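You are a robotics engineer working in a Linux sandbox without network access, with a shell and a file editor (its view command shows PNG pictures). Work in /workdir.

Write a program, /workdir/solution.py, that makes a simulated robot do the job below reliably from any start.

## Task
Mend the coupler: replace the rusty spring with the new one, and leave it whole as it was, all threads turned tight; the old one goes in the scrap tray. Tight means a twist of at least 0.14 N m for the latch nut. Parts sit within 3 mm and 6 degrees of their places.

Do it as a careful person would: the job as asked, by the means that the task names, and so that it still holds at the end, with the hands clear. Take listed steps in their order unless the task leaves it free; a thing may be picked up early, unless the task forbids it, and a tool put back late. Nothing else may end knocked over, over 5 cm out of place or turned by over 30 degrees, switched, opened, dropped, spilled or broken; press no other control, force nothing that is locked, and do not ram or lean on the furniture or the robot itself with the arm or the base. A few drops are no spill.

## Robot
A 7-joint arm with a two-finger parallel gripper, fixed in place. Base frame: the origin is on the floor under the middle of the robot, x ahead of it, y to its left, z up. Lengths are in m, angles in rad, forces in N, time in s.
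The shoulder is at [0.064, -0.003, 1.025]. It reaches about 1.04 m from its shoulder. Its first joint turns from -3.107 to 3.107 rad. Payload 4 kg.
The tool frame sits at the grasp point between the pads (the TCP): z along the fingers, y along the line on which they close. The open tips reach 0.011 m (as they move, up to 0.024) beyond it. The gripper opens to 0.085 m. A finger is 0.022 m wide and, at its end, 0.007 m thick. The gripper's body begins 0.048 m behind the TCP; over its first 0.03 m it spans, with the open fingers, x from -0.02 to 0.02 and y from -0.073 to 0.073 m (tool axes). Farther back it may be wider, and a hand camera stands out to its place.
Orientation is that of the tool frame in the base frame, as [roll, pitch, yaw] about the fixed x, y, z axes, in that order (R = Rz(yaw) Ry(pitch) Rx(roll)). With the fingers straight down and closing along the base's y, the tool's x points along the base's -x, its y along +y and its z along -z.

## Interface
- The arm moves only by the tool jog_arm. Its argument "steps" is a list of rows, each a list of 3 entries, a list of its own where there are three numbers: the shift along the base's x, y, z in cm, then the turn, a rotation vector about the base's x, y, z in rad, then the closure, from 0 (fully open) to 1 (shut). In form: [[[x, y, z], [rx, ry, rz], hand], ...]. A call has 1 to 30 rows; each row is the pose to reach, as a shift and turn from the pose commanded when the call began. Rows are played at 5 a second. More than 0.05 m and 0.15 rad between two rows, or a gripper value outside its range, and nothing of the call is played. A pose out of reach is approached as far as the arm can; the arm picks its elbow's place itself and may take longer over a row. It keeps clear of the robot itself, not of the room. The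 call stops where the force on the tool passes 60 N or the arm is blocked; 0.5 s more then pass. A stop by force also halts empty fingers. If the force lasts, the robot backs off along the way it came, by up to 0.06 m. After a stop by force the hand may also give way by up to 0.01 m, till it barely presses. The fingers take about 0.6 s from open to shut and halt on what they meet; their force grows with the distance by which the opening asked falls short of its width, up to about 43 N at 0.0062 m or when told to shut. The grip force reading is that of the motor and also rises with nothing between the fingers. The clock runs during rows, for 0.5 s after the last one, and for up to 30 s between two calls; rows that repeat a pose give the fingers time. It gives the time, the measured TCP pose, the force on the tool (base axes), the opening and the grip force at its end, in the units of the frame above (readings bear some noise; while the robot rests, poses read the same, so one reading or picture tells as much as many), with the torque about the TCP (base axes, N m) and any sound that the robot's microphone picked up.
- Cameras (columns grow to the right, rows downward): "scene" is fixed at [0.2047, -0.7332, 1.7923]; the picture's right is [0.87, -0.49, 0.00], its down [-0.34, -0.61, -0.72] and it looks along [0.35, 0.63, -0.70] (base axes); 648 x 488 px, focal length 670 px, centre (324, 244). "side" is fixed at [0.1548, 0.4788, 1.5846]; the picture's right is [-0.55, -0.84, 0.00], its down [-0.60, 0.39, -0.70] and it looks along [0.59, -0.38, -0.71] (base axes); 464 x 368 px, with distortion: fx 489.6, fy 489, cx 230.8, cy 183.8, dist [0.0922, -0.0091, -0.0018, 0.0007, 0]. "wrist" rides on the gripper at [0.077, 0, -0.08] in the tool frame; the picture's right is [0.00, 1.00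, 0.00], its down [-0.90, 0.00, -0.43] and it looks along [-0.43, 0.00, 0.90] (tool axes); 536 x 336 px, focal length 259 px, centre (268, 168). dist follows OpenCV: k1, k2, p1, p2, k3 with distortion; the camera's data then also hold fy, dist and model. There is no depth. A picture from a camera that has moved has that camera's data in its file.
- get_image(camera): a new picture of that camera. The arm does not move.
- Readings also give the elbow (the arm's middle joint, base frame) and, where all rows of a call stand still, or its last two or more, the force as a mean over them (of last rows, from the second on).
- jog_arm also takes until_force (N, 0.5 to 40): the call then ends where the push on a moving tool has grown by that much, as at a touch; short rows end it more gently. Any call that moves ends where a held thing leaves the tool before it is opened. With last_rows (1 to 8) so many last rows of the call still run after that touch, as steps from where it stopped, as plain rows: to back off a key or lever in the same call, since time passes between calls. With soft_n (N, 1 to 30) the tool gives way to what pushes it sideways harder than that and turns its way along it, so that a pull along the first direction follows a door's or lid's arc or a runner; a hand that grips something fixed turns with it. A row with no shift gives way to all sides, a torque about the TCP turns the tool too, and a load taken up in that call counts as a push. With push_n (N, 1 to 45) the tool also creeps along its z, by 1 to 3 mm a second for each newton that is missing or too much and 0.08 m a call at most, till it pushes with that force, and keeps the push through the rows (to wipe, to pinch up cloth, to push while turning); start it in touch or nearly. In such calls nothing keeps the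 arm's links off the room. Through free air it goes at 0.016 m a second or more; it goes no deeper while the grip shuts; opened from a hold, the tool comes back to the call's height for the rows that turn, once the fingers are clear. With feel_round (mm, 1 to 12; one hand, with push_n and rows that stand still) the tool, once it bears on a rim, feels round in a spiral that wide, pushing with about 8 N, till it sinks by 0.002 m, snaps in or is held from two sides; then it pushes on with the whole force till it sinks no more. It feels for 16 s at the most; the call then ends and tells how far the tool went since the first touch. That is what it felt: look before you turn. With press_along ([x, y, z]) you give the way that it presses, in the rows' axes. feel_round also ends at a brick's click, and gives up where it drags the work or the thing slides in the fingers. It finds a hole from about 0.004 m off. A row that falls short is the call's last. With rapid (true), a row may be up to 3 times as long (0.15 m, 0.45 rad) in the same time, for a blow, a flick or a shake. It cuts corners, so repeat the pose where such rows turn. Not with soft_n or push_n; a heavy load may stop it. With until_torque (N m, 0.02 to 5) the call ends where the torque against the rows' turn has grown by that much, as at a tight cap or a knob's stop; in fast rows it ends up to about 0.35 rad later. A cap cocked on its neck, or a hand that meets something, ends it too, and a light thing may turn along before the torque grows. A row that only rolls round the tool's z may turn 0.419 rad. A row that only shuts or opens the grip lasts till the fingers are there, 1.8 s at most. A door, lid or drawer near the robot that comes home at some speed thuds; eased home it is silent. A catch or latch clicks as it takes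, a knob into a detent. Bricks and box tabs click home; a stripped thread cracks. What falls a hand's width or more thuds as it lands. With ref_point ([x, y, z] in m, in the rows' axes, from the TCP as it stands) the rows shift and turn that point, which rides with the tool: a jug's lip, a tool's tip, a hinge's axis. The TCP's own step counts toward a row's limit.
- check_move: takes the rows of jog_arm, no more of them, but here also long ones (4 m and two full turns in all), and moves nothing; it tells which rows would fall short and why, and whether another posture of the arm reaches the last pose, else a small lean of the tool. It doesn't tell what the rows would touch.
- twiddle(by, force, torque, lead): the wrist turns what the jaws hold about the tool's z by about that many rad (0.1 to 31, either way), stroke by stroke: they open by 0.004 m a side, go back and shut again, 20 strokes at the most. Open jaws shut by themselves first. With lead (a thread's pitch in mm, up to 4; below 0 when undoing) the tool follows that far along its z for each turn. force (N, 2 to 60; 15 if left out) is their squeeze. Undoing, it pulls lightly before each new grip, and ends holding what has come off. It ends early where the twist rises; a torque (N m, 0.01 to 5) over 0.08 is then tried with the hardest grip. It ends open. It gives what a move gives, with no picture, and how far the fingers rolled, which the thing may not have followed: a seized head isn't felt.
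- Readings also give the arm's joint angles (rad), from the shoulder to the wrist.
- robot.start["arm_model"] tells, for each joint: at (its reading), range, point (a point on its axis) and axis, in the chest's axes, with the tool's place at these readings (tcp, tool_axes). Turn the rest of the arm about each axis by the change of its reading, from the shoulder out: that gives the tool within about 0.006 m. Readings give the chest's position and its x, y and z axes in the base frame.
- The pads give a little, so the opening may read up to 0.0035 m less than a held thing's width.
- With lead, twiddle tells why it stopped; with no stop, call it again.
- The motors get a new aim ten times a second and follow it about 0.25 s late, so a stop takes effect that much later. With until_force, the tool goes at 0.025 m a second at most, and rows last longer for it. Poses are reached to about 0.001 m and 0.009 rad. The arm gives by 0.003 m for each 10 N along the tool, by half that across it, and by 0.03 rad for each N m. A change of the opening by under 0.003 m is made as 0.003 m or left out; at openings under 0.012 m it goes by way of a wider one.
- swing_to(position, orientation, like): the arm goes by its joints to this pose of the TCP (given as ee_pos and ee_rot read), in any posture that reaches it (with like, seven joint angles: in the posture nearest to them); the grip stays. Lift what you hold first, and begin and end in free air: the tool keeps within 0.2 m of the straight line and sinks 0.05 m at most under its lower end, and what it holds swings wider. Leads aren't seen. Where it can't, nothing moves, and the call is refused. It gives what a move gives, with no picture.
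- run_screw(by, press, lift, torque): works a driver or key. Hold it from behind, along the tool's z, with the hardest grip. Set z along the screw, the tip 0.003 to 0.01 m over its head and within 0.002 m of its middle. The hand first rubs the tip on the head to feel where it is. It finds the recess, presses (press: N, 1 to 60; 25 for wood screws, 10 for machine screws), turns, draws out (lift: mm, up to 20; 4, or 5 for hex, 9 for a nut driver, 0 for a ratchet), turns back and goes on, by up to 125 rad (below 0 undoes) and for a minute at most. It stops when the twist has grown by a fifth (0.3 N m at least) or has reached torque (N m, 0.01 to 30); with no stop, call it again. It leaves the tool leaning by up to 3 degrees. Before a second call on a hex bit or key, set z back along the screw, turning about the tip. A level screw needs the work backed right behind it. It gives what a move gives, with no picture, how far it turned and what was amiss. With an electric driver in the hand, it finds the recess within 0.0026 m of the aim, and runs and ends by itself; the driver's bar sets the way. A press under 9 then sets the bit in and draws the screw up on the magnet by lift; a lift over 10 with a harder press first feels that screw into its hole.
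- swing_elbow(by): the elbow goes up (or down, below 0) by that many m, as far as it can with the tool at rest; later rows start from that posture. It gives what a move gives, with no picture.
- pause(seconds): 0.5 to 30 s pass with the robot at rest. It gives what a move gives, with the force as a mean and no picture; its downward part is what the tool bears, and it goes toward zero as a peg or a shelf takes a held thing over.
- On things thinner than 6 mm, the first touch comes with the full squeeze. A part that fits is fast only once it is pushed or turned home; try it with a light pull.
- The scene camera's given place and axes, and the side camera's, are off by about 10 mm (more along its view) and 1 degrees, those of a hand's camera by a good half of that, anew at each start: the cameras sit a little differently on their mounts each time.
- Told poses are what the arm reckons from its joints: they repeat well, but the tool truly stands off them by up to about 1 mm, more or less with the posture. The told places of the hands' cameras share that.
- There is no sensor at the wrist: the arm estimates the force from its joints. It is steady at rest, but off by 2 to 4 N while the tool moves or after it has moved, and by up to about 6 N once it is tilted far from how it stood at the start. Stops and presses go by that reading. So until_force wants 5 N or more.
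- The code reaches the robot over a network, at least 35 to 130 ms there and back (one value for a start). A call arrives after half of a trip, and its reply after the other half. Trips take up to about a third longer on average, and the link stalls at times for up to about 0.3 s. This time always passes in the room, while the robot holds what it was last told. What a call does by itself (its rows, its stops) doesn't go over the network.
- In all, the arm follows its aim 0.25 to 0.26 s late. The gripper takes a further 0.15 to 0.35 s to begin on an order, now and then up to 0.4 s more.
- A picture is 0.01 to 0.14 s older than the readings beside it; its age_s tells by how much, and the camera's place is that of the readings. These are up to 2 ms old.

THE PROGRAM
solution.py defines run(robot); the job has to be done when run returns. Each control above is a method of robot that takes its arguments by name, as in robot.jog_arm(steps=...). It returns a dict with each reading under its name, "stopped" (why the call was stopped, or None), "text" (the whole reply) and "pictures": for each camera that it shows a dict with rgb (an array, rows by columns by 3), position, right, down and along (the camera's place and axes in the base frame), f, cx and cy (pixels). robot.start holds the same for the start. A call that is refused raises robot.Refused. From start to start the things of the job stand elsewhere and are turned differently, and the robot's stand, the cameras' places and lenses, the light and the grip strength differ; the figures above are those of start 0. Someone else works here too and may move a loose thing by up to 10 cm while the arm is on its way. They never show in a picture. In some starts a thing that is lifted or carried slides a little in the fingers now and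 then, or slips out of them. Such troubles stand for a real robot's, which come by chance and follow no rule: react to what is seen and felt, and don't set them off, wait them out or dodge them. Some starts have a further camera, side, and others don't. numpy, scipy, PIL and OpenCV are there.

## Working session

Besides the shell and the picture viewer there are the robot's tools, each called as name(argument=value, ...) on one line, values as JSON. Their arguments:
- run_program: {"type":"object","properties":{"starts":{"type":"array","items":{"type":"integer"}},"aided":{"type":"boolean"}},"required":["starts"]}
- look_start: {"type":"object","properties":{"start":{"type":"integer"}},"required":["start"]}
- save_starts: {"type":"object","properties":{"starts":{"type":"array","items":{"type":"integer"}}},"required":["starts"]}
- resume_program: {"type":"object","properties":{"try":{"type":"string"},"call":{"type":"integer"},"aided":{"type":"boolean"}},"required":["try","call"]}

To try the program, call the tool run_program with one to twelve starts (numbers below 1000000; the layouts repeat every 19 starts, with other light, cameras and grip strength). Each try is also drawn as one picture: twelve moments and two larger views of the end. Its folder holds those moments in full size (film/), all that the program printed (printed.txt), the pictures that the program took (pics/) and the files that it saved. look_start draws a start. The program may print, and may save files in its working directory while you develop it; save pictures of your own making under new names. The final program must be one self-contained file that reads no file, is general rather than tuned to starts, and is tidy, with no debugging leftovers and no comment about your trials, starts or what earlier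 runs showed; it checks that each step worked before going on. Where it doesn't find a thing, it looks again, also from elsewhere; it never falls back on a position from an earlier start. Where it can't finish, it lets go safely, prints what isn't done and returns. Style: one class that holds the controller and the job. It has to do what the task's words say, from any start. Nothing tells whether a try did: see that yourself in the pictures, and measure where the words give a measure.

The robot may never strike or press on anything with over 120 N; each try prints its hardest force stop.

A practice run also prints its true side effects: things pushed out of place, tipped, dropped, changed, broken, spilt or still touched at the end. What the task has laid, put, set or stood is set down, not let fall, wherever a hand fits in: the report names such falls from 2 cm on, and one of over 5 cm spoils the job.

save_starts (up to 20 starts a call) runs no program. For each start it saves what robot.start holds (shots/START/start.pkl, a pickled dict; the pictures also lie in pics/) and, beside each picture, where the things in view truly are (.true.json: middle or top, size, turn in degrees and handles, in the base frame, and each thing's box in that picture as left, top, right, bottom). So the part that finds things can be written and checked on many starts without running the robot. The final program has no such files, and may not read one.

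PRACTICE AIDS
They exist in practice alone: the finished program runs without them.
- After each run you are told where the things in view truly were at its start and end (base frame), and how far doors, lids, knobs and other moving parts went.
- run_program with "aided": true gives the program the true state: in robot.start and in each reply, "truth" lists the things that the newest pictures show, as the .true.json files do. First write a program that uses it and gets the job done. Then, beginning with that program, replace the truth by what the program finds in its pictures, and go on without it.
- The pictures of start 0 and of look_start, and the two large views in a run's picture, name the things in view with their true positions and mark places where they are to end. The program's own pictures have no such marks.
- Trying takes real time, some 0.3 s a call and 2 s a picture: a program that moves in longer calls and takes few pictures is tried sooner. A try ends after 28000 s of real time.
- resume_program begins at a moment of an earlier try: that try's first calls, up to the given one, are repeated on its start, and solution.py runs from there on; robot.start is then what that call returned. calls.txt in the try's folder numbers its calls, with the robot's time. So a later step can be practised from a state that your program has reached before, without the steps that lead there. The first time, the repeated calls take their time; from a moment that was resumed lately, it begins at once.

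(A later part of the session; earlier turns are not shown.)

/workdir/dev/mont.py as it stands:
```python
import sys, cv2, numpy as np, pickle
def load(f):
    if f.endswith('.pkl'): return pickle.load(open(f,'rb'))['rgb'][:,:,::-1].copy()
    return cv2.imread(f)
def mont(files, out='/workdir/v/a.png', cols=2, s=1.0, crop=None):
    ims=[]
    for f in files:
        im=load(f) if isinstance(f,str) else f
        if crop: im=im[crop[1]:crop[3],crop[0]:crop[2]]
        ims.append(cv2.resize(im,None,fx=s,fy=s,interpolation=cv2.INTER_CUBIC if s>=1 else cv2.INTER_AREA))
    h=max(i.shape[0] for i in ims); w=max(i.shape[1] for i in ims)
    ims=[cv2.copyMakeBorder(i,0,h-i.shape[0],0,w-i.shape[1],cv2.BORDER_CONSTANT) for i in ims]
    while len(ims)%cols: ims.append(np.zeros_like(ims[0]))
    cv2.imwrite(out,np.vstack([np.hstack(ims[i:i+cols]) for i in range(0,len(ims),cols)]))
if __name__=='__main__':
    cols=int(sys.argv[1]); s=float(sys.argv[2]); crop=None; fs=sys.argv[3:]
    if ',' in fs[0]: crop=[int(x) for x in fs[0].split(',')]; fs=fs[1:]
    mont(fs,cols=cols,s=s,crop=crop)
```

```bash
cd /workdir && sed -n '421,$p' src/c_job.py; cat dev/wrap.py dev/build.sh dev/lib.py
```

```text
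        local = carry(np.linalg.inv(self.stud), points)
        coupler = (np.abs(local[..., 0] - 0.02) < 0.16) & (np.abs(local[..., 1]) < 0.075)
        tall = opened(~(opened(low > 0.5, 5) | coupler), 13).astype(np.uint8)
        depth = cv2.distanceTransform(tall, cv2.DIST_L2, 5) - cv2.distanceTransform(1 - tall, cv2.DIST_L2, 5)
        room = cv2.distanceTransform((bare > 0.5).astype(np.uint8), cv2.DIST_L2, 5)
        self.chart = SimpleNamespace(points=points, pixel=pixel, room=room * pixel, depth=depth * pixel)

    def gap(self, tool, opening, wanted=None):
        """The hand's least distance from the coupler and from tall things, which are taken to slope like the leaflet.

        Where the `wanted` part is named, low things and the other parts count too.
        """
        points = carry(tool, hand_points(opening))
        local = carry(np.linalg.inv(self.stud), points)[:, None]
        beyond = np.maximum(COUPLER[:, 0] - local, local - COUPLER[:, 1])
        gaps = [np.linalg.norm(np.maximum(beyond, 0), axis=2) + np.minimum(beyond.max(2), 0)]
        cells = (points - self.chart.points[0, 0])[:, 1::-1].T / self.chart.pixel
        rise = points[:, 2] - self.bench_z
        gaps.append(np.maximum(0.46 * rise - 0.89 * map_coordinates(self.chart.depth, cells, order=1, mode="nearest"), rise - 0.27))
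        if wanted:
            gaps.append(np.maximum(map_coordinates(self.chart.room, cells, order=1, mode="nearest") - 4 * MM, rise - 28 * MM))
            gaps += [np.linalg.norm(points - middle(part, pose), axis=1) - PARTS[part].width for part, pose in self.places.items() if part != wanted]
        return min(gap.min() for gap in gaps)

    def parking_pose(self, part, judge, any_way=False):
        """A roomy tool pose near the stud, of those that `judge` gives, with their room, for places on bare bench top."""
        every = 4 if any_way else 2
        points, room = self.chart.points[::every, ::every].reshape(-1, 3), self.chart.room[::every, ::every].ravel()
        for other, pose in self.places.items():
            if other != part:
                room = np.minimum(room, apart(points, pose[:3, 3]) - 0.04)
        spare = room - PARTS[part].opening / 2 - 12 * MM
        best = (-math.inf, 0.0, None)
        for k in np.flatnonzero((spare > 0) & (apart(points, self.stud[:3, 3]) < 0.3)):
            if reachable(tool_pose(at(points[k], self.stud[2, 3] + 45 * MM), 0.0)):
                for azimuth in yaw_of(self.stud) + (np.arange(24) * math.pi / 12 if any_way else np.zeros(1)):
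                    gap, tool = judge(points[k], azimuth)
                    worth = min(gap, 15 * MM) + 0.4 * min(spare[k], 15 * MM) - 0.04 * apart(points[k], self.stud[:3, 3])
                    best = max(best, (worth - MM * abs(wrap(azimuth - yaw_of(self.stud))) / 2, gap, tool), key=lambda item: item[0])
        if best[1] < MM:
            raise RuntimeError(f"there is no room to put the {part} down")
        return best[2]

    def scrap_place(self):
        """A tool pose that stands the held spring in the scrap tray, as seen from right above it."""
        for _ in range(3):
            self.travel(within_reach(tool_pose(at(self.tray.pose[:3, 3] - 0.06 * heading(yaw_of(self.stud)), self.travel_z()), yaw_of(self.stud))), settle=True)
            tray = find_tray(self.look(), self.bench_z)
            if tray:
                self.tray = tray
                break
        options = []
        for x, y, _ in box_corners((-1, 0, 1), (-1, 0, 1), (0,)):
            place = carry(self.tray.pose, [*(self.tray.half - 48 * MM) * (x, y), 0])
            options.append(within_reach(placing_pose(self.held, self.hold, place, yaw_of(self.stud), self.tilt)))
        return max(options, key=lambda tool: min(self.gap(tool, 35 * MM), 15 * MM) - 0.05 * np.linalg.norm(tool[:2, 2]) - 0.02 * apart(tool[:3, 3], self.tray.pose[:3, 3]))

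    # ------------------------------------------------------------ the arm
    def note(self, reading):
        self.reading = reading
        self.tool = frame(reading["ee_pos"], Rotation.from_euler("xyz", reading["ee_rot"]).as_matrix())
        return reading["stopped"] or ""

    def jog(self, poses, **options):
        """Play these tool poses; returns why the call stopped, if it did."""
        closure = 1 - self.opening / FULL_OPENING
        rows = [[(100 * (pose[:3, 3] - self.aim[:3, 3])).tolist(), turn_between(self.aim, pose).tolist(), closure] for pose in poses]
        stop = self.note(self.robot.jog_arm(steps=rows, **options))
        self.aim = poses[-1]
        if stop or np.linalg.norm(self.tool[:3, 3] - self.aim[:3, 3]) > 4 * MM:
            self.aim = self.tool
        elif not options:
            self.aim = frame(0.7 * self.aim[:3, 3] + 0.3 * self.tool[:3, 3], turn(0.3 * turn_between(self.aim, self.tool)) @ self.aim[:3, :3])
        if self.held and ("left the tool" in stop or self.reading["gripper_width"] < PARTS[self.held].width / 2):
            part, self.held = self.held, None
            self.places[part] = self.tool @ self.hold
            raise InterruptedError(f"the {part} slipped out of the fingers")
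        return stop

    def move(self, *goals, step=0.04, opening=None, settle=False, **options):
        """Go through these poses on straight lines, turning the way that the last joint allows; returns why it stopped, if it did."""
        if opening is not None:
            self.opening = opening
        poses, start = [], self.aim
        roll = self.reading["joint angles"][6]
        for goal in goals:
            (azimuth, lean), (azimuth_to, lean_to) = azimuth_and_lean(start), azimuth_and_lean(goal)
            shift, spin = goal[:3, 3] - start[:3, 3], wrap(azimuth_to - azimuth)
            roll -= wrap(bearing(goal[:3, 3]) - bearing(start[:3, 3]))
            if abs(roll + spin) > 2.9 and abs(spin) > 0.3:
                spin = wrap(roll + spin) - roll
            roll += spin
            count = max(1, math.ceil(max(np.linalg.norm(shift) / step, (abs(spin) + np.linalg.norm(lean_to - lean)) / 0.14)))
            poses += [tool_pose(start[:3, 3] + shift * k, azimuth + spin * k, lean + (lean_to - lean) * k) for k in np.arange(1, count + 1) / count]
            poses += [goal] * (settle or goal is not goals[-1])
            start = goal
        for first in range(0, len(poses), 22):
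            stop = self.jog(poses[first:first + 22], **options)
            if stop and options:
                return stop
            if stop or np.linalg.norm(self.tool[:3, 3] - poses[first:first + 22][-1][:3, 3]) > 15 * MM:
                raise InterruptedError(f"the arm was held up ({stop or 'out of reach'})")
        return ""

    def travel_z(self):
        """The TCP's height at which the fingers and what they hold pass over the stud."""
        hang = np.linalg.norm(carry(self.hold, solid(self.held)) * (0.3, 0, 1), axis=1).max() + SLIDE + 4 * MM if self.held else 0.0
        return self.bench_z + STUD_TOP + max(hang, 40 * MM)

    def rise(self):
        if self.aim[2, 3] < self.travel_z() - 2 * MM:
            self.move(within_reach(raised(self.aim, self.travel_z())))

    def travel(self, goal, direct=False, settle=False):
        """Go up, across and down to a pose; with `direct`, a small change of pose is made at once."""
        near = apart(goal[:3, 3], self.aim[:3, 3]) < (30 * MM if direct else 3 * MM) and np.linalg.norm(turn_between(self.aim, goal)) < 0.2
        goals = [goal]
        if not near and goal[2, 3] < self.travel_z() - 3 * MM:
            goals.insert(0, within_reach(raised(goal, self.travel_z())))
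        if not near and self.aim[2, 3] < self.travel_z() - 3 * MM:
            goals.insert(0, within_reach(raised(self.aim, self.travel_z())))
        self.move(*goals, settle=settle or direct)

    def feel_down(self, depth, force=5, step=2 * MM):
        """Lower the tool gently; tells whether it met something."""
        return bool(self.move(shifted(self.aim, -UP * depth), step=step, until_force=force))

    def grip(self, opening):
        if opening != self.opening:
            self.opening = opening
            self.jog([self.aim])

    def twiddle(self, **options):
        stop = self.note(self.robot.twiddle(force=25, **options))
        self.aim, self.opening = self.tool, self.reading["gripper_width"]
        return stop


def run(robot):
    CouplerRepair(robot).run()


import pickle, json, inspect as _inspect, traceback, io, sys
np.set_printoptions(precision=1, suppress=True, linewidth=220)
LOG = open('log.txt', 'w')
def log(*a): print(*a, file=LOG, flush=True)
NAMES = {'nut': 'latch nut', 'clamp': 'ball clamp', 'washer': 'latch washer', 'old spring': 'rusty spring', 'new spring': 'new spring'}
def callers():
    skip = {'note', 'jog', 'move', 'look', 'picture', 'callers', 'run', 'persist', '<module>', 'travel', '<genexpr>', '<listcomp>'}
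    return [f.function for f in _inspect.stack(0) if f.filename == __file__ and f.function not in skip] if '__file__' in globals() else [f.function for f in _inspect.stack(0)[:9] if f.function not in skip]
class Dev(CouplerRepair):
    n = 0; T = None; held = None
    def truth(self, rep):
        if self.T is None: self.T = {}
        for t in rep.get('truth') or []:
            o = self.T.get(t['name']); self.T[t['name']] = t
            c = t.get('centre', t.get('top'))
            if o and c is not None and 'plug' not in t['name'] and t['name'] != NAMES.get(self.held) and np.linalg.norm(np.subtract(c, o.get('centre', o.get('top')))) > 0.004:
                log('      moved', t['name'], o.get('centre', o.get('top')), '->', c, t.get('yaw'), t.get('tilt'))
    def note(self, reading):
        stop = super().note(reading); self.truth(reading)
        snd = [l for l in reading['text'].split('\n') if 'sound' in l.lower() or 'hear' in l.lower()]
        a, l = azimuth_and_lean(self.tool)
        log('%6.1f' % reading['time_s'], '<'.join(callers()[:2]), self.tool[:3, 3] * 1000, 'az %.0f lean %.0f' % (math.degrees(a), math.degrees(np.linalg.norm(l))), 'F', reading['force'], 'w %.1f' % (reading['gripper_width'] * 1000), 'q3 %.2f q7 %.2f' % (reading['joint angles'][2], reading['joint angles'][6]), reading.get('fingers rolled', ''), stop[:50], *snd)
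        return stop
    def picture(self, camera):
        rep = self.robot.get_image(camera=camera); self.truth(rep); self.rep = rep
        return rep['pictures'][camera]
    def look(self):
        v = super().look(); p = dict(self.rep['pictures']['wrist'])
        p.update(told=v.told, ee_pos=v.tool[:3, 3], ee_rot=Rotation.from_matrix(v.tool[:3, :3]).as_euler('xyz'), w=v.opening, truth=self.rep.get('truth'), gains=self.gains, mount=self.mount, held=self.held, hold=self.hold, stud=self.stud, bench_z=self.bench_z)
        name = '%03d_%s' % (self.n, (callers() or ['x'])[0]); self.n += 1
        pickle.dump(p, open(name + '.pkl', 'wb'))
        t = self.held and {x['name']: x for x in self.rep.get('truth') or []}.get(NAMES[self.held])
        if t: log('      pic', name, self.held, 'true in tool', carry(np.linalg.inv(v.tool), t['centre']) * 1000, 'yaw %.0f tilt' % math.degrees(wrap(math.radians(t['yaw']) - azimuth_and_lean(v.tool)[0])), t['tilt'], 'hold', carry(self.hold, UP * PARTS[self.held].height / 2) * 1000)
        else: log('      pic', name)
        return v
    def persist(self, step, *a, **k):
        log('==', step.__name__)
        r = super().persist(step, *a, **k)
        if step.__name__ == 'find_coupler':
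            log('   stud', self.stud[:3, 3] * 1000, math.degrees(yaw_of(self.stud)), 'mount', self.mount * 1000, 'true', self.T.get('latch nut'))
            pickle.dump(dict(chart=self.chart, stud=self.stud, tray=self.tray, places=self.places, bench_z=self.bench_z, mount=self.mount, gains=self.gains, camera_in_tool=self.camera_in_tool), open('state.pk', 'wb'))
        return r
    def let_go(self):
        log('!!', sys.exc_info()[1]); super().let_go()


def run(robot):
    try: Dev(robot).run()
    except Exception: log(traceback.format_exc()); raise


def resumed(robot, src):
    j = Dev(robot); st = pickle.load(open('/workdir/runs/%s/state.pk' % src, 'rb')); j.__dict__.update(st)
    if 'camera_in_tool' not in st:
        import glob
        V = []
        for f in sorted(glob.glob('/workdir/runs/%s/*_measure_stud.pkl' % src))[-2:]:
            p = pickle.load(open(f, 'rb')); v = make_view(p, p['gains']); v.tool = frame(p['ee_pos'], Rotation.from_euler('xyz', p['ee_rot']).as_matrix())
        j.camera_in_tool = np.linalg.inv(v.tool) @ v.pose
    j.opening = 0.0 if robot.start['finger_force'] > 5 else robot.start['gripper_width']
    return j
def guarded(f):
    def run(robot):
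        try: f(robot)
        except Exception: log(traceback.format_exc()); print(traceback.format_exc()[-300:])
    return run
def study(j, name, tag=''):
    """Pictures of a part from several sides, placed by the truth."""
    j.grip(FULL_OPENING); j.rise(); j.overview(j.stud[:3, 3], 0.05); log('   truth', j.T[name])
    c = np.array(j.T[name]['centre'])
    for k, z in ((0, .05), (1, .04), (-1, .04)):
        j.travel(within_reach(tool_pose(at(c, j.stud[2, 3] + z), yaw_of(j.stud) + k * math.pi / 2)), settle=True); j.look()
    log('   truth', j.T[name], carry(np.linalg.inv(j.stud), j.T[name]['centre']) * 1000)
#!/bin/bash
# usage: build.sh [extra dev files]
cd /workdir; cat src/a_head.py src/b_vision.py src/c_job.py "$@" > solution.py; python3 -m pyflakes solution.py 2>/dev/null | head; python3 -c "import ast;ast.parse(open('solution.py').read())"; wc -l solution.py
import os, glob, pickle, json, sys
sys.path.insert(0,'/workdir/dev')
for _f in sorted(glob.glob('/workdir/src/[ab]*.py')): exec(compile(open(_f).read(), _f, 'exec'))
from mont import mont
np.set_printoptions(precision=2, suppress=True, linewidth=200)
def load(f, mount=np.zeros(6), fingers=True):
    p = pickle.load(open(glob.glob(f)[0], 'rb')); g = glob.glob(os.path.dirname(glob.glob(f)[0]) + '/*_over*.pkl'); v = make_view(p, p['gains'] if 'gains' in p else colour_gains(pickle.load(open(g[0], 'rb')) if g and '006' in f else p)); v.raw = p; v.told = p.get('told', v.pose); v.pose = nudge(v.told, p.get('mount', mount) if not np.any(mount) else mount)
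    v.tool = frame(p['ee_pos'], Rotation.from_euler('xyz', p['ee_rot']).as_matrix()); v.w = v.opening = p["w"]
    if fingers: v.hidden = shade(v, finger_solids(v.tool, v.w))
    v.T = {t['name']: t for t in p.get('truth') or []}
    return v
def draw(v, pts=(), edges=None, c=None, half=60, s=3, mask=None):
    im = np.clip(v.rgb, 0, 255).astype(np.uint8)[:, :, ::-1].copy()
    if mask is not None: im[mask > 0] = im[mask > 0] * 0.6 + np.array([0, 60, 0])
    if c is None: c = np.mean(pts, 0)
    if half is None: x0 = y0 = 0
    else:
        x0, y0 = int(np.clip(c[0] - half, 0, im.shape[1] - 2 * half)), int(np.clip(c[1] - half, 0, im.shape[0] - 2 * half)); im = im[y0:y0 + 2 * half, x0:x0 + 2 * half]
    im = cv2.resize(im, None, fx=s, fy=s, interpolation=cv2.INTER_CUBIC)
    for P, col in ((pts, (0, 0, 255)), (edges.pixels if edges is not None else [], (0, 255, 0))):
        for q in P: cv2.circle(im, (int((q[0] - x0 + .5) * s), int((q[1] - y0 + .5) * s)), 1, col, -1)
    return im
```

View /workdir/start0/pics/000_scene.png

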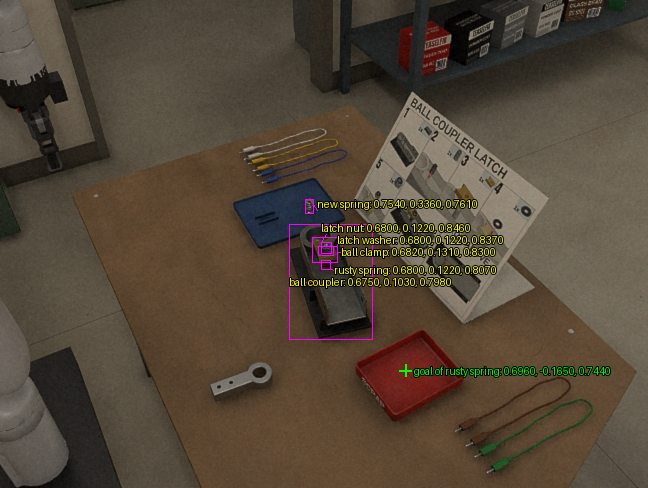

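```bash
cd /workdir && ls runs/009_start39 runs/009_start38 runs/010_start38 && cat runs/009_start39/log.txt | cut -c1-170 | head -150; nproc; free -g
```

```text
runs/009_start38:
000_overview.pkl
001_overview.pkl
002_measure_stud.pkl
003_measure_stud.pkl
004_lift_off.pkl
calls.txt
film
film.png
log.txt
pics
printed.txt
solution.py
state.pk

runs/009_start39:
000_overview.pkl
001_overview.pkl
002_measure_stud.pkl
003_measure_stud.pkl
004_overview.pkl
005_overview.pkl
006_measure_stud.pkl
007_measure_stud.pkl
008_lift_off.pkl
009_set_down.pkl
010_lift_off.pkl
011_set_down.pkl
012_lift_off.pkl
013_scrap_place.pkl
014_set_down.pkl
015_locate.pkl
016_fetch.pkl
017_fetch.pkl
018_fetch.pkl
019_put_on_stud.pkl
020_put_on_stud.pkl
021_locate.pkl
022_fetch.pkl
023_fetch.pkl
024_fetch.pkl
025_put_on_stud.pkl
026_put_on_stud.pkl
027_locate.pkl
028_fetch.pkl
029_fetch.pkl
030_fetch.pkl
031_put_on_stud.pkl
032_put_on_stud.pkl
033_inspect.pkl
calls.txt
film
film.png
log.txt
pics
printed.txt
solution.py
state.pk

runs/010_start38:
000_lift_off.pkl
001_set_down.pkl
002_lift_off.pkl
003_set_down.pkl
004_lift_off.pkl
005_scrap_place.pkl
006_set_down.pkl
007_locate.pkl
008_fetch.pkl
009_fetch.pkl
010_fetch.pkl
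011_set_down.pkl
012_locate.pkl
013_fetch.pkl
014_fetch.pkl
015_fetch.pkl
016_put_on_stud.pkl
017_put_on_stud.pkl
018_locate.pkl
019_fetch.pkl
020_fetch.pkl
021_fetch.pkl
022_put_on_stud.pkl
023_put_on_stud.pkl
024_locate.pkl
025_fetch.pkl
026_fetch.pkl
027_fetch.pkl
028_put_on_stud.pkl
029_overview.pkl
030_study.pkl
031_study.pkl
032_study.pkl
calls.txt
film
film.png
log.txt
pics
printed.txt
solution.py
      moved brown bullet plug [0.723, -0.158, 0.746] -> [0.745, -0.136, 0.746] -135.0 90
   0.0 __init__ [ 456.5  -87.  1082.5] az -180 lean 0 F [0.0, 0.0, -0.1] w 85.1 q3 0.51 q7 -2.80  
== find_coupler
      moved brown bullet plug [0.745, -0.136, 0.746] -> [0.723, -0.158, 0.746] -135.0 90
   1.3 find_coupler [ 456.5  -86.9 1099.9] az -180 lean 0 F [-0.4, -2.7, -1.3] w 85.1 q3 0.51 q7 -2.80  
   6.3 overview<find_coupler [ 408.5 -427.  1090.2] az -51 lean 25 F [0.1, -2.8, -1.6] w 85.1 q3 0.36 q7 0.13  
      pic 000_overview
   7.8 overview<find_coupler [ 344.1 -339.7 1089.6] az -50 lean 25 F [-0.4, -3.2, -0.1] w 85.1 q3 0.35 q7 0.01  
      pic 001_overview
  11.7 measure_stud<find_coupler [ 446.4 -463.1  950.2] az 40 lean 0 F [-0.2, -3.7, 1.1] w 85.1 q3 0.07 q7 1.61  
      pic 002_measure_stud
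      moved blue bullet plug [0.169, -0.712, 0.746] -> [0.146, -0.735, 0.746] -135.0 90
  13.4 measure_stud<find_coupler [ 447.6 -456.4  885. ] az 40 lean 0 F [-0.9, -3.3, -0.1] w 85.1 q3 0.07 q7 1.60  
      moved blue bullet plug [0.146, -0.735, 0.746] -> [0.169, -0.712, 0.746] -135.0 90
      moved blue bullet plug [0.169, -0.712, 0.746] -> [0.146, -0.735, 0.746] -135.0 90
      pic 003_measure_stud
      moved blue bullet plug [0.146, -0.735, 0.746] -> [0.169, -0.712, 0.746] -135.0 90
      moved blue bullet plug [0.169, -0.712, 0.746] -> [0.146, -0.735, 0.746] -135.0 90
  15.3 measure_stud<find_coupler [ 446.7 -457.1  894.5] az 40 lean 0 F [0.5, -1.5, 0.5] w 85.1 q3 0.07 q7 1.60  
      moved blue bullet plug [0.146, -0.735, 0.746] -> [0.169, -0.712, 0.746] -135.0 90
      moved blue bullet plug [0.169, -0.712, 0.746] -> [0.146, -0.735, 0.746] -135.0 90
  17.1 grip<measure_stud [ 446.8 -457.1  894.5] az 40 lean 0 F [0.5, -1.4, 0.6] w 0.0 q3 0.07 q7 1.60  
      moved blue bullet plug [0.146, -0.735, 0.746] -> [0.169, -0.712, 0.746] -135.0 90
      moved blue bullet plug [0.169, -0.712, 0.746] -> [0.146, -0.735, 0.746] -135.0 90
  17.9 measure_stud<find_coupler [ 447.  -457.5  888.3] az 40 lean 0 F [0.7, -2.2, 2.6] w 0.0 q3 0.07 q7 1.60  
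      moved blue bullet plug [0.146, -0.735, 0.746] -> [0.169, -0.712, 0.746] -135.0 90
      moved blue bullet plug [0.169, -0.712, 0.746] -> [0.146, -0.735, 0.746] -135.0 90
  19.6 feel_down<measure_stud [ 446.5 -457.5  880.7] az 40 lean 0 F [0.6, -0.9, 6.4] w 0.0 q3 0.06 q7 1.60  
!! the stud was not felt where it was seen
      moved blue bullet plug [0.146, -0.735, 0.746] -> [0.169, -0.712, 0.746] -135.0 90
      moved blue bullet plug [0.169, -0.712, 0.746] -> [0.146, -0.735, 0.746] -135.0 90
  21.2 grip<let_go [ 446.3 -457.3  880.6] az 40 lean 0 F [1.3, -1.5, 1.6] w 11.9 q3 0.06 q7 1.60  
      moved blue bullet plug [0.146, -0.735, 0.746] -> [0.169, -0.712, 0.746] -135.0 90
      moved blue bullet plug [0.169, -0.712, 0.746] -> [0.146, -0.735, 0.746] -135.0 90
  22.0 rise<let_go [ 446.9 -457.5  895.8] az 40 lean 0 F [-0.4, -2.0, -0.7] w 11.9 q3 0.06 q7 1.60  
      moved blue bullet plug [0.146, -0.735, 0.746] -> [0.169, -0.712, 0.746] -135.0 90
      moved blue bullet plug [0.169, -0.712, 0.746] -> [0.146, -0.735, 0.746] -135.0 90
  23.5 grip<find_coupler [ 446.8 -457.6  895.7] az 40 lean 0 F [-0.3, -2.0, -0.7] w 84.7 q3 0.06 q7 1.60  
  25.3 find_coupler [ 446.3 -458.1 1099.8] az 40 lean 0 F [-0.9, -0.5, 1.6] w 84.7 q3 0.06 q7 1.59  
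  29.3 overview<find_coupler [ 409.2 -426.3 1089.6] az -50 lean 25 F [-0.7, -2.8, -0.8] w 84.7 q3 0.36 q7 0.13  
      pic 004_overview
  30.9 overview<find_coupler [ 342.3 -333.8 1089.9] az -50 lean 25 F [0.0, -2.7, -0.1] w 84.7 q3 0.34 q7 -0.00  
      pic 005_overview
      moved blue bullet plug [0.146, -0.735, 0.746] -> [0.169, -0.712, 0.746] -135.0 90
  34.7 measure_stud<find_coupler [ 445.9 -456.3  949.6] az 40 lean 0 F [-0.3, -1.6, 2.0] w 84.7 q3 0.07 q7 1.60  
      pic 006_measure_stud
      moved blue bullet plug [0.169, -0.712, 0.746] -> [0.146, -0.735, 0.746] -135.0 90
  36.6 measure_stud<find_coupler [ 447.9 -457.2  884.6] az 40 lean 0 F [0.2, -2.2, -1.5] w 84.7 q3 0.07 q7 1.60  
      moved blue bullet plug [0.146, -0.735, 0.746] -> [0.169, -0.712, 0.746] -135.0 90
      moved blue bullet plug [0.169, -0.712, 0.746] -> [0.146, -0.735, 0.746] -135.0 90
      pic 007_measure_stud
      moved blue bullet plug [0.146, -0.735, 0.746] -> [0.169, -0.712, 0.746] -135.0 90
      moved blue bullet plug [0.169, -0.712, 0.746] -> [0.146, -0.735, 0.746] -135.0 90
  38.6 measure_stud<find_coupler [ 446.5 -457.1  895.1] az 40 lean 0 F [-1.2, -1.2, -2.2] w 84.7 q3 0.07 q7 1.60  
      moved blue bullet plug [0.146, -0.735, 0.746] -> [0.169, -0.712, 0.746] -135.0 90
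      moved blue bullet plug [0.169, -0.712, 0.746] -> [0.146, -0.735, 0.746] -135.0 90
  40.9 grip<measure_stud [ 446.5 -457.3  895. ] az 40 lean 0 F [-1.1, -1.2, -2.1] w 0.0 q3 0.07 q7 1.60  
      moved blue bullet plug [0.146, -0.735, 0.746] -> [0.169, -0.712, 0.746] -135.0 90
      moved blue bullet plug [0.169, -0.712, 0.746] -> [0.146, -0.735, 0.746] -135.0 90
  41.7 measure_stud<find_coupler [ 447.1 -456.7  887.4] az 40 lean 0 F [0.0, -2.1, -0.1] w 0.0 q3 0.07 q7 1.60  
      moved blue bullet plug [0.146, -0.735, 0.746] -> [0.169, -0.712, 0.746] -135.0 90
      moved blue bullet plug [0.169, -0.712, 0.746] -> [0.146, -0.735, 0.746] -135.0 90
  43.5 feel_down<measure_stud [ 447.  -456.6  880.7] az 40 lean 0 F [0.0, -0.9, 1.7] w 0.0 q3 0.07 q7 1.60  stopped in row 6: the force on the tool changed by
      moved blue bullet plug [0.146, -0.735, 0.746] -> [0.169, -0.712, 0.746] -135.0 90
      moved blue bullet plug [0.169, -0.712, 0.746] -> [0.146, -0.735, 0.746] -135.0 90
  44.3 measure_stud<find_coupler [ 446.4 -457.3  894.2] az 40 lean 0 F [0.2, -2.3, 0.0] w 0.0 q3 0.07 q7 1.59  
   stud [ 446.6 -457.2  856.2] 39.80952423498768 mount [ -3.3  -1.   -6.9 -17.4  -5.4   1.9] true {'name': 'latch nut', 'centre': [0.448, -0.457, 0.846], 'size': [0.019, 
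== remove_nut
      moved blue bullet plug [0.146, -0.735, 0.746] -> [0.169, -0.712, 0.746] -135.0 90
      moved blue bullet plug [0.169, -0.712, 0.746] -> [0.146, -0.735, 0.746] -135.0 90
  46.8 grip<remove_nut [ 446.6 -457.4  894.3] az 40 lean 0 F [0.3, -2.3, 0.1] w 31.8 q3 0.07 q7 1.59  
      moved blue bullet plug [0.146, -0.735, 0.746] -> [0.169, -0.712, 0.746] -135.0 90
      moved blue bullet plug [0.169, -0.712, 0.746] -> [0.146, -0.735, 0.746] -135.0 90
  48.5 remove_nut [ 447.3 -457.2  865.6] az 70 lean 0 F [-1.2, -1.1, -1.4] w 31.8 q3 -0.07 q7 2.05  
      moved blue bullet plug [0.146, -0.735, 0.746] -> [0.169, -0.712, 0.746] -135.0 90
      moved blue bullet plug [0.169, -0.712, 0.746] -> [0.146, -0.735, 0.746] -135.0 90
 119.2 twiddle<remove_nut [ 448.  -456.   867.9] az 129 lean 0 F [0.3, -3.7, -0.4] w 29.0 q3 -0.46 q7 2.88 -13.614 
      moved blue bullet plug [0.146, -0.735, 0.746] -> [0.169, -0.712, 0.746] -135.0 90
      moved blue bullet plug [0.169, -0.712, 0.746] -> [0.146, -0.735, 0.746] -135.0 90
 188.2 twiddle<remove_nut [ 447.5 -456.   871.7] az 129 lean 1 F [-0.8, -1.6, 0.6] w 29.0 q3 -0.50 q7 2.85 -12.566 
      moved latch nut [0.448, -0.457, 0.852] -> [0.447, -0.456, 0.86] 99.0 1
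      moved blue bullet plug [0.146, -0.735, 0.746] -> [0.169, -0.712, 0.746] -135.0 90
      moved blue bullet plug [0.169, -0.712, 0.746] -> [0.146, -0.735, 0.746] -135.0 90
 254.8 twiddle<remove_nut [ 446.9 -456.2  879.3] az 129 lean 1 F [0.8, -0.9, -0.9] w 18.9 q3 -0.52 q7 2.85 -12.566 it has come off its thread and is still held
      moved blue bullet plug [0.146, -0.735, 0.746] -> [0.169, -0.712, 0.746] -135.0 90
      moved blue bullet plug [0.169, -0.712, 0.746] -> [0.146, -0.735, 0.746] -135.0 90
 255.5 grip<take_hold [ 446.9 -456.1  879.1] az 129 lean 1 F [0.8, -0.8, -0.8] w 18.9 q3 -0.52 q7 2.85  
      moved blue bullet plug [0.146, -0.735, 0.746] -> [0.169, -0.712, 0.746] -135.0 90
      moved blue bullet plug [0.169, -0.712, 0.746] -> [0.146, -0.735, 0.746] -135.0 90
 256.7 lift_off<remove_nut [ 447.6 -455.9  896.5] az 129 lean 1 F [-0.4, -2.7, -1.5] w 18.9 q3 -0.53 q7 2.85  
      moved blue bullet plug [0.146, -0.735, 0.746] -> [0.169, -0.712, 0.746] -135.0 90
      moved blue bullet plug [0.169, -0.712, 0.746] -> [0.146, -0.735, 0.746] -135.0 90
      pic 008_lift_off nut true in tool [ 0.8  0.9 20.1] yaw -30 tilt 1 hold [ 0.2  0.  19.6]
      moved brown bullet plug [0.723, -0.158, 0.746] -> [0.745, -0.136, 0.746] -135.0 90
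      moved green bullet plug [0.762, -0.119, 0.746] -> [0.784, -0.097, 0.746] -135.0 90
 260.8 set_down<put_aside [ 455.3 -289.6  771.5] az 40 lean 1 F [-0.9, -1.9, -0.1] w 18.9 q3 -0.13 q7 1.19  
      moved brown bullet plug [0.745, -0.136, 0.746] -> [0.723, -0.158, 0.746] -135.0 90
      moved brown bullet plug [0.723, -0.158, 0.746] -> [0.745, -0.136, 0.746] -135.0 90
      moved green bullet plug [0.784, -0.097, 0.746] -> [0.762, -0.119, 0.746] -135.0 90
      moved green bullet plug [0.762, -0.119, 0.746] -> [0.784, -0.097, 0.746] -135.0 90
      pic 009_set_down nut true in tool [ 1.5 -0.2 19.8] yaw -30 tilt 1 hold [ 0.2  0.  19.6]
      moved brown bullet plug [0.745, -0.136, 0.746] -> [0.723, -0.158, 0.746] -135.0 90
      moved brown bullet plug [0.723, -0.158, 0.746] -> [0.745, -0.136, 0.746] -135.0 90
      moved green bullet plug [0.784, -0.097, 0.746] -> [0.762, -0.119, 0.746] -135.0 90
      moved green bullet plug [0.762, -0.119, 0.746] -> [0.784, -0.097, 0.746] -135.0 90
 262.5 feel_down<set_down [ 455.  -289.5  767. ] az 40 lean 1 F [-0.2, -1.7, 1.5] w 18.9 q3 -0.13 q7 1.19  stopped in row 5: the force on the tool changed by
      moved brown bullet plug [0.745, -0.136, 0.746] -> [0.723, -0.158, 0.746] -135.0 90
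      moved brown bullet plug [0.723, -0.158, 0.746] -> [0.745, -0.136, 0.746] -135.0 90
      moved green bullet plug [0.784, -0.097, 0.746] -> [0.762, -0.119, 0.746] -135.0 90
      moved green bullet plug [0.762, -0.119, 0.746] -> [0.784, -0.097, 0.746] -135.0 90
 263.6 grip<release [ 455.  -289.5  767. ] az 40 lean 1 F [0.0, -1.8, 1.1] w 31.8 q3 -0.13 q7 1.19  
      moved brown bullet plug [0.745, -0.136, 0.746] -> [0.723, -0.158, 0.746] -135.0 90
      moved brown bullet plug [0.723, -0.158, 0.746] -> [0.745, -0.136, 0.746] -135.0 90
      moved green bullet plug [0.784, -0.097, 0.746] -> [0.762, -0.119, 0.746] -135.0 90
      moved green bullet plug [0.762, -0.119, 0.746] -> [0.784, -0.097, 0.746] -135.0 90
 265.2 rise<set_down [ 455.5 -288.8  896.3] az 40 lean 1 F [-1.3, -2.6, -2.7] w 31.8 q3 -0.17 q7 1.22  
== remove_clamp
      moved brown bullet plug [0.745, -0.136, 0.746] -> [0.723, -0.158, 0.746] -135.0 90
      moved brown bullet plug [0.723, -0.158, 0.746] -> [0.745, -0.136, 0.746] -135.0 90
      moved green bullet plug [0.784, -0.097, 0.746] -> [0.762, -0.119, 0.746] -135.0 90
      moved green bullet plug [0.762, -0.119, 0.746] -> [0.784, -0.097, 0.746] -135.0 90
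 266.3 grip<take_from_stud [ 455.5 -288.9  896.3] az 40 lean 1 F [-1.2, -2.3, -2.3] w 50.0 q3 -0.17 q7 1.22  
      moved blue bullet plug [0.146, -0.735, 0.746] -> [0.169, -0.712, 0.746] -135.0 90
      moved brown bullet plug [0.745, -0.136, 0.746] -> [0.723, -0.158, 0.746] -135.0 90
      moved blue bullet plug [0.169, -0.712, 0.746] -> [0.146, -0.735, 0.746] -135.0 90
 268.5 take_from_stud<remove_clamp [ 446.6 -457.1  847.3] az 40 lean 0 F [-1.7, -3.0, 2.4] w 50.0 q3 -0.15 q7 1.48  
      moved blue bullet plug [0.146, -0.735, 0.746] -> [0.169, -0.712, 0.746] -135.0 90
      moved blue bullet plug [0.169, -0.712, 0.746] -> [0.146, -0.735, 0.746] -135.0 90
 270.2 grip<take_hold [ 446.  -456.9  848.3] az 40 lean 0 F [-1.7, -2.2, 1.5] w 38.1 q3 -0.15 q7 1.48  
      moved latch washer [0.447, -0.456, 0.838] -> [0.448, -0.457, 0.886] 40.0 0
      moved blue bullet plug [0.146, -0.735, 0.746] -> [0.169, -0.712, 0.746] -135.0 90
      moved blue bullet plug [0.169, -0.712, 0.746] -> [0.146, -0.735, 0.746] -135.0 90
 272.1 lift_off<take_from_stud [ 446.2 -457.7  896.3] az 40 lean 0 F [-0.4, -1.8, -3.0] w 38.1 q3 -0.15 q7 1.49  
      moved blue bullet plug [0.146, -0.735, 0.746] -> [0.169, -0.712, 0.746] -135.0 90
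      moved blue bullet plug [0.169, -0.712, 0.746] -> [0.146, -0.735, 0.746] -135.0 90
      pic 010_lift_off clamp true in tool [-6.3 -0.4 18.4] yaw 0 tilt 0 hold [ 0.2 -0.  19.1]
      moved latch washer [0.448, -0.457, 0.885] -> [0.537, -0.241, 0.761] 40.0 0
      moved brown bullet plug [0.723, -0.158, 0.746] -> [0.745, -0.136, 0.746] -135.0 90
      moved green bullet plug [0.784, -0.097, 0.746] -> [0.762, -0.119, 0.746] -135.0 90
      moved green bullet plug [0.762, -0.119, 0.746] -> [0.784, -0.097, 0.746] -135.0 90
 275.8 set_down<put_aside [ 535.2 -241.7  771.6] az 40 lean 0 F [-1.0, -2.3, -2.4] w 38.1 q3 -0.14 q7 1.05  
      moved brown bullet plug [0.745, -0.136, 0.746] -> [0.723, -0.158, 0.746] -135.0 90
      moved brown bullet plug [0.723, -0.158, 0.746] -> [0.745, -0.136, 0.746] -135.0 90
      moved green bullet plug [0.784, -0.097, 0.746] -> [0.762, -0.119, 0.746] -135.0 90
      moved green bullet plug [0.762, -0.119, 0.746] -> [0.784, -0.097, 0.746] -135.0 90
      pic 011_set_down clamp true in tool [-6.5 -0.4 18.3] yaw 0 tilt 0 hold [ 0.2 -0.  19.1]
      moved latch washer [0.537, -0.241, 0.761] -> [0.537, -0.241, 0.754] 40.0 0
      moved brown bullet plug [0.745, -0.136, 0.746] -> [0.723, -0.158, 0.746] -135.0 90
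      moved brown bullet plug [0.723, -0.158, 0.746] -> [0.745, -0.136, 0.746] -135.0 90
      moved green bullet plug [0.784, -0.097, 0.746] -> [0.762, -0.119, 0.746] -135.0 90
2
               total        used        free      shared  buff/cache   available
Mem:               3           0           3           0           0           3
Swap:              0           0           0
```

```bash
cd /workdir && cat dev/mont.py | head -30; ls shots/0 shots/0/pics; python3 dev/mont.py 5 0.6 $(for i in $(seq 0 18); do ls shots/$i/pics/*scene.png; done); cat runs/009_start38/printed.txt; grep -v plug runs/010_start38/log.txt | grep -E "pic|==|!!" | cut -c1-150
```

```text
import sys, cv2, numpy as np, pickle
def load(f):
    if f.endswith('.pkl'): return pickle.load(open(f,'rb'))['rgb'][:,:,::-1].copy()
    return cv2.imread(f)
def mont(files, out='/workdir/v/a.png', cols=2, s=1.0, crop=None):
    ims=[]
    for f in files:
        im=load(f) if isinstance(f,str) else f
        if crop: im=im[crop[1]:crop[3],crop[0]:crop[2]]
        ims.append(cv2.resize(im,None,fx=s,fy=s,interpolation=cv2.INTER_CUBIC if s>=1 else cv2.INTER_AREA))
    h=max(i.shape[0] for i in ims); w=max(i.shape[1] for i in ims)
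    ims=[cv2.copyMakeBorder(i,0,h-i.shape[0],0,w-i.shape[1],cv2.BORDER_CONSTANT) for i in ims]
    while len(ims)%cols: ims.append(np.zeros_like(ims[0]))
    cv2.imwrite(out,np.vstack([np.hstack(ims[i:i+cols]) for i in range(0,len(ims),cols)]))
if __name__=='__main__':
    cols=int(sys.argv[1]); s=float(sys.argv[2]); crop=None; fs=sys.argv[3:]
    if ',' in fs[0]: crop=[int(x) for x in fs[0].split(',')]; fs=fs[1:]
    mont(fs,cols=cols,s=s,crop=crop)
shots/0:
pics
start.pkl

shots/0/pics:
000_scene.json
000_scene.png
000_scene.true.json
000_side.json
000_side.png
000_side.true.json
000_wrist.json
000_wrist.png
000_wrist.true.json
Trying again, since the nut slipped out of the fingers.
Stopped because the nut did not come off. Not done: take the nut off; take the clamp and washer off; put the rusty spring in the scrap tray; fit the new spring; fit the clamp and washer; fit the nut; tighten the nut; check the finished latch.
      pic 000_lift_off nut true in tool [ 0.1 -0.4  9.6] yaw 150 tilt 0 hold [ 0.2 -0.1 10.5]
      pic 001_set_down nut true in tool [0.2 0.9 9.5] yaw 150 tilt 0 hold [ 0.2 -0.1 17.5]
      pic 002_lift_off clamp true in tool [-11.4   0.6  18.2] yaw -0 tilt 1 hold [-0.7  0.  19. ]
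      pic 003_set_down clamp true in tool [-11.7   0.2  18.1] yaw -0 tilt 1 hold [-0.7  0.  19. ]
      pic 004_lift_off old spring true in tool [-0.8  0.3 24.2] yaw 1 tilt 0 hold [ 0.1 -0.  25.2]
      pic 005_scrap_place old spring true in tool [ 0.4  0.3 21.3] yaw 0 tilt 0 hold [ 0.1 -0.  25.2]
      pic 006_set_down old spring true in tool [-0.1  0.  21.6] yaw 0 tilt 0 hold [ 0.1 -0.  25.2]
      pic 007_locate
      pic 008_fetch
      pic 009_fetch
      pic 010_fetch new spring true in tool [-0.5  0.2 24.5] yaw -119 tilt 1 hold [-1.6  0.  25.8]
      pic 011_set_down new spring true in tool [-1.6 -0.2 25.2] yaw -113 tilt 0 hold [-1.6  0.  25.8]
      pic 012_locate
      pic 013_fetch
      pic 014_fetch
      pic 015_fetch new spring true in tool [ 0.6  0.  24.2] yaw -112 tilt 0 hold [ 0.1  0.  25.6]
      pic 016_put_on_stud new spring true in tool [ 0.5 -0.1 24.5] yaw -112 tilt 0 hold [ 0.1  0.  25.6]
      pic 017_put_on_stud
      pic 018_locate
      pic 019_fetch
      pic 020_fetch
      pic 021_fetch clamp true in tool [-8.9 -0.6 17.9] yaw -0 tilt 0 hold [ 0.4 -0.  19.4]
      pic 022_put_on_stud clamp true in tool [-9.  -0.2 17.9] yaw -0 tilt 0 hold [ 0.4 -0.  19.4]
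      pic 023_put_on_stud
      pic 024_locate
      pic 025_fetch
      pic 026_fetch
      pic 027_fetch nut true in tool [-0.2 -0.4 25.9] yaw 150 tilt 3 hold [-0.1  0.  19.8]
      pic 028_put_on_stud nut true in tool [-0.3 -0.2 25.4] yaw 150 tilt 3 hold [-0.1  0.  19.8]
!! the nut slipped out of the fingers
!! the nut slipped out of the fingers
      pic 029_overview
      pic 030_study
      pic 031_study
      pic 032_study
```

View /workdir/v/a.png

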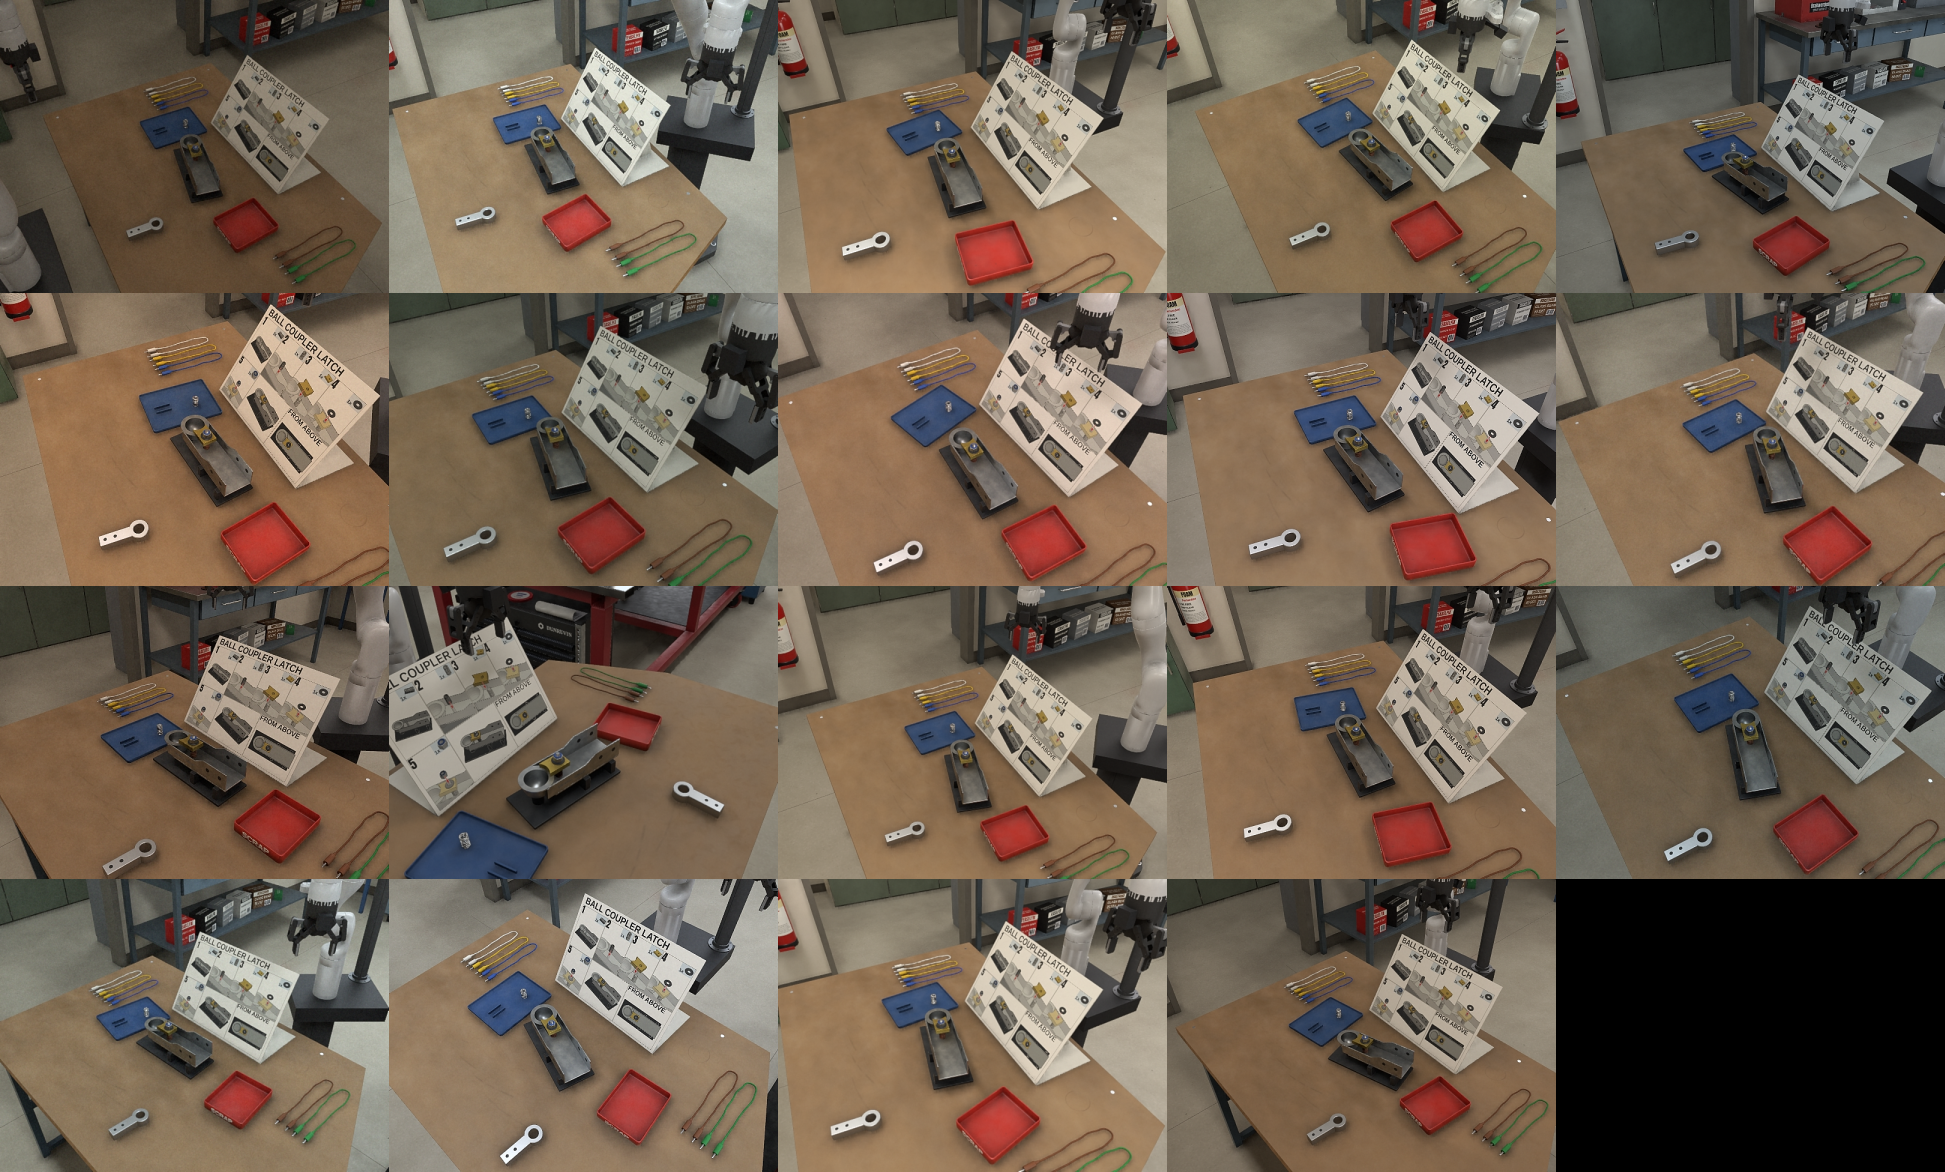

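```bash
cd /workdir && grep -v plug runs/010_start38/log.txt | tail -22 | cut -c1-190; cat dev/t12.py; cat dev/x1.py
```

```text
 414.2 put_on_stud<fit_nut [679.2 122.4 885. ] az -104 lean 0 F [2.5, -3.0, 0.0] w 16.8 q3 0.49 q7 -1.79  
 415.0 put_on_stud<fit_nut [680.6 122.2 885.7] az -103 lean 1 F [-5.5, -4.4, 1.8] w 16.8 q3 0.48 q7 -1.78  
 416.5 feel_down<put_on_stud [680.4 122.  882.5] az -103 lean 1 F [-0.4, -2.2, 0.6] w 16.8 q3 0.48 q7 -1.78  stopped in row 4: the force on the tool changed by
 417.3 put_on_stud<fit_nut [680.6 122.3 885.8] az -103 lean 1 F [1.1, -1.2, 0.2] w 16.8 q3 0.48 q7 -1.78  
 418.1 put_on_stud<fit_nut [678.7 121.3 885.7] az -103 lean 1 F [6.3, 3.2, -1.7] w 16.8 q3 0.48 q7 -1.77  
 419.6 feel_down<put_on_stud [678.1 120.  885.3] az -103 lean 1 F [1.2, -1.4, 3.3] w 0.0 q3 0.49 q7 -1.77  stopped in row 4: the force on the tool changed by
!! the nut slipped out of the fingers
!! the nut slipped out of the fingers
 420.8 grip<let_go [677.3 119.4 885.3] az -103 lean 0 F [0.5, -0.9, 3.1] w 11.9 q3 0.49 q7 -1.77  
 421.6 rise<let_go [676.3 119.1 893.7] az -103 lean 0 F [0.8, -1.3, 1.4] w 11.9 q3 0.49 q7 -1.77  
 423.2 grip<study [676.7 119.2 893.9] az -103 lean 0 F [0.0, -1.3, 1.9] w 84.8 q3 0.49 q7 -1.77  
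 427.7 overview<study [ 630.9  110.8 1087.2] az 11 lean 25 F [-0.6, 1.0, 0.6] w 84.8 q3 0.07 q7 0.02  
      pic 029_overview
   truth {'name': 'latch nut', 'centre': [0.679, 0.122, 0.855], 'size': [0.019, 0.022, 0.014], 'yaw': 35.0, 'tilt': 0, 'foot_top_z': [0.848, 0.862]}
 432.2 study<step [679.1 122.1 904.6] az -104 lean 0 F [-0.7, -1.4, 1.0] w 84.8 q3 0.47 q7 -1.81  
      pic 030_study
 435.5 study<step [678.7 122.2 895.7] az -14 lean 0 F [-0.5, -0.4, 1.3] w 84.8 q3 0.13 q7 -0.38  
      pic 031_study
 440.6 study<step [678.7 122.  895.3] az 159 lean 0 F [-0.7, -1.4, 0.3] w 84.8 q3 -0.49 q7 2.37  
 441.6 study<step [679.  121.8 895.9] az 167 lean 0 F [0.7, -0.8, -0.2] w 84.8 q3 -0.52 q7 2.49  
      pic 032_study
   truth {'name': 'latch nut', 'centre': [0.679, 0.122, 0.855], 'size': [0.019, 0.022, 0.014], 'yaw': 35.0, 'tilt': 0, 'foot_top_z': [0.848, 0.862]} [-0.7 -1.9 -0.9]
exec(open('/workdir/dev/lib.py').read()); exec(open('/workdir/src/c_job.py').read())
import time
for s in (38,39,42,44):
    j=CouplerRepair.__new__(CouplerRepair); j.__dict__.update(pickle.load(open(f'runs/009_start{s}/state.pk','rb'))); j.places['clamp']=shifted(j.places['clamp'],-UP*.018)
    def sd(goal): j.goal=goal
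    j.set_down=sd
    sp=j.places['new spring']; g=j.plan_grip('new spring',sp); print(s,'grip',np.degrees(azimuth_and_lean(g)[0]-yaw_of(j.stud)),math.asin(g[2,0]),j.gap(g,.032))
    for part,rot,z in (('new spring',math.pi/2,.0088),('nut',math.pi/2,.0095),('nut',math.pi,.014)):
        pose=frame(at(sp[:3,3],.744+z),turn([0,rot,0])); j.held=part; g=j.plan_grip(part,pose); j.hold=np.linalg.inv(g)@pose; j.tilt=math.asin(g[2,0]); t0=time.time()
        try: j.put_aside()
        except RuntimeError as e: print(e); continue
        p=j.goal@j.hold; print('  ',part,carry(np.linalg.inv(j.stud),middle(part,p))*1000,'az %.0f'%np.degrees(wrap(azimuth_and_lean(j.goal)[0]-yaw_of(j.stud))),[round(a*1000) for a,_ in j.turns(part,p)][:6],'%.1fs'%(time.time()-t0))
        if s!=38 and rot<3 and part=='nut': break
for f in ('009_start39/031','010_start38/028','010_start38/001','009_start42/032'):
    v=load(f'runs/{f}*.pkl'); j.held='nut'; j.hold=v.raw['hold']; print(f,j.measure_slide(v)*1000)
@guarded
def run(robot):
    j = resumed(robot, '009_start38')
    az = azimuth_and_lean(j.tool)[0]
    j.feel_down(8 * MM); j.grip(0.029)
    j.move(shifted(j.aim, UP * (j.seat_z('nut') + 0.002 + tip_reach(.019) - j.aim[2, 3])))
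    j.take_hold('nut', upright(at(j.tool[:3, 3], j.stud[2, 3] - 0.009), az))
    def step(f, name):
        try: f()
        except InterruptedError as e:
            log('!!', e); j.let_go(); study(j, name)
    def nut():
        j.lift_off(); j.hold[2, 3] = tip_reach(.019); j.put_aside()
    step(nut, 'latch nut')
    step(j.remove_clamp, 'ball clamp'); step(j.scrap_old_spring, 'rusty spring'); step(j.fit_spring, 'new spring'); step(j.fit_clamp, 'ball clamp'); step(j.fit_nut, 'latch nut')
```

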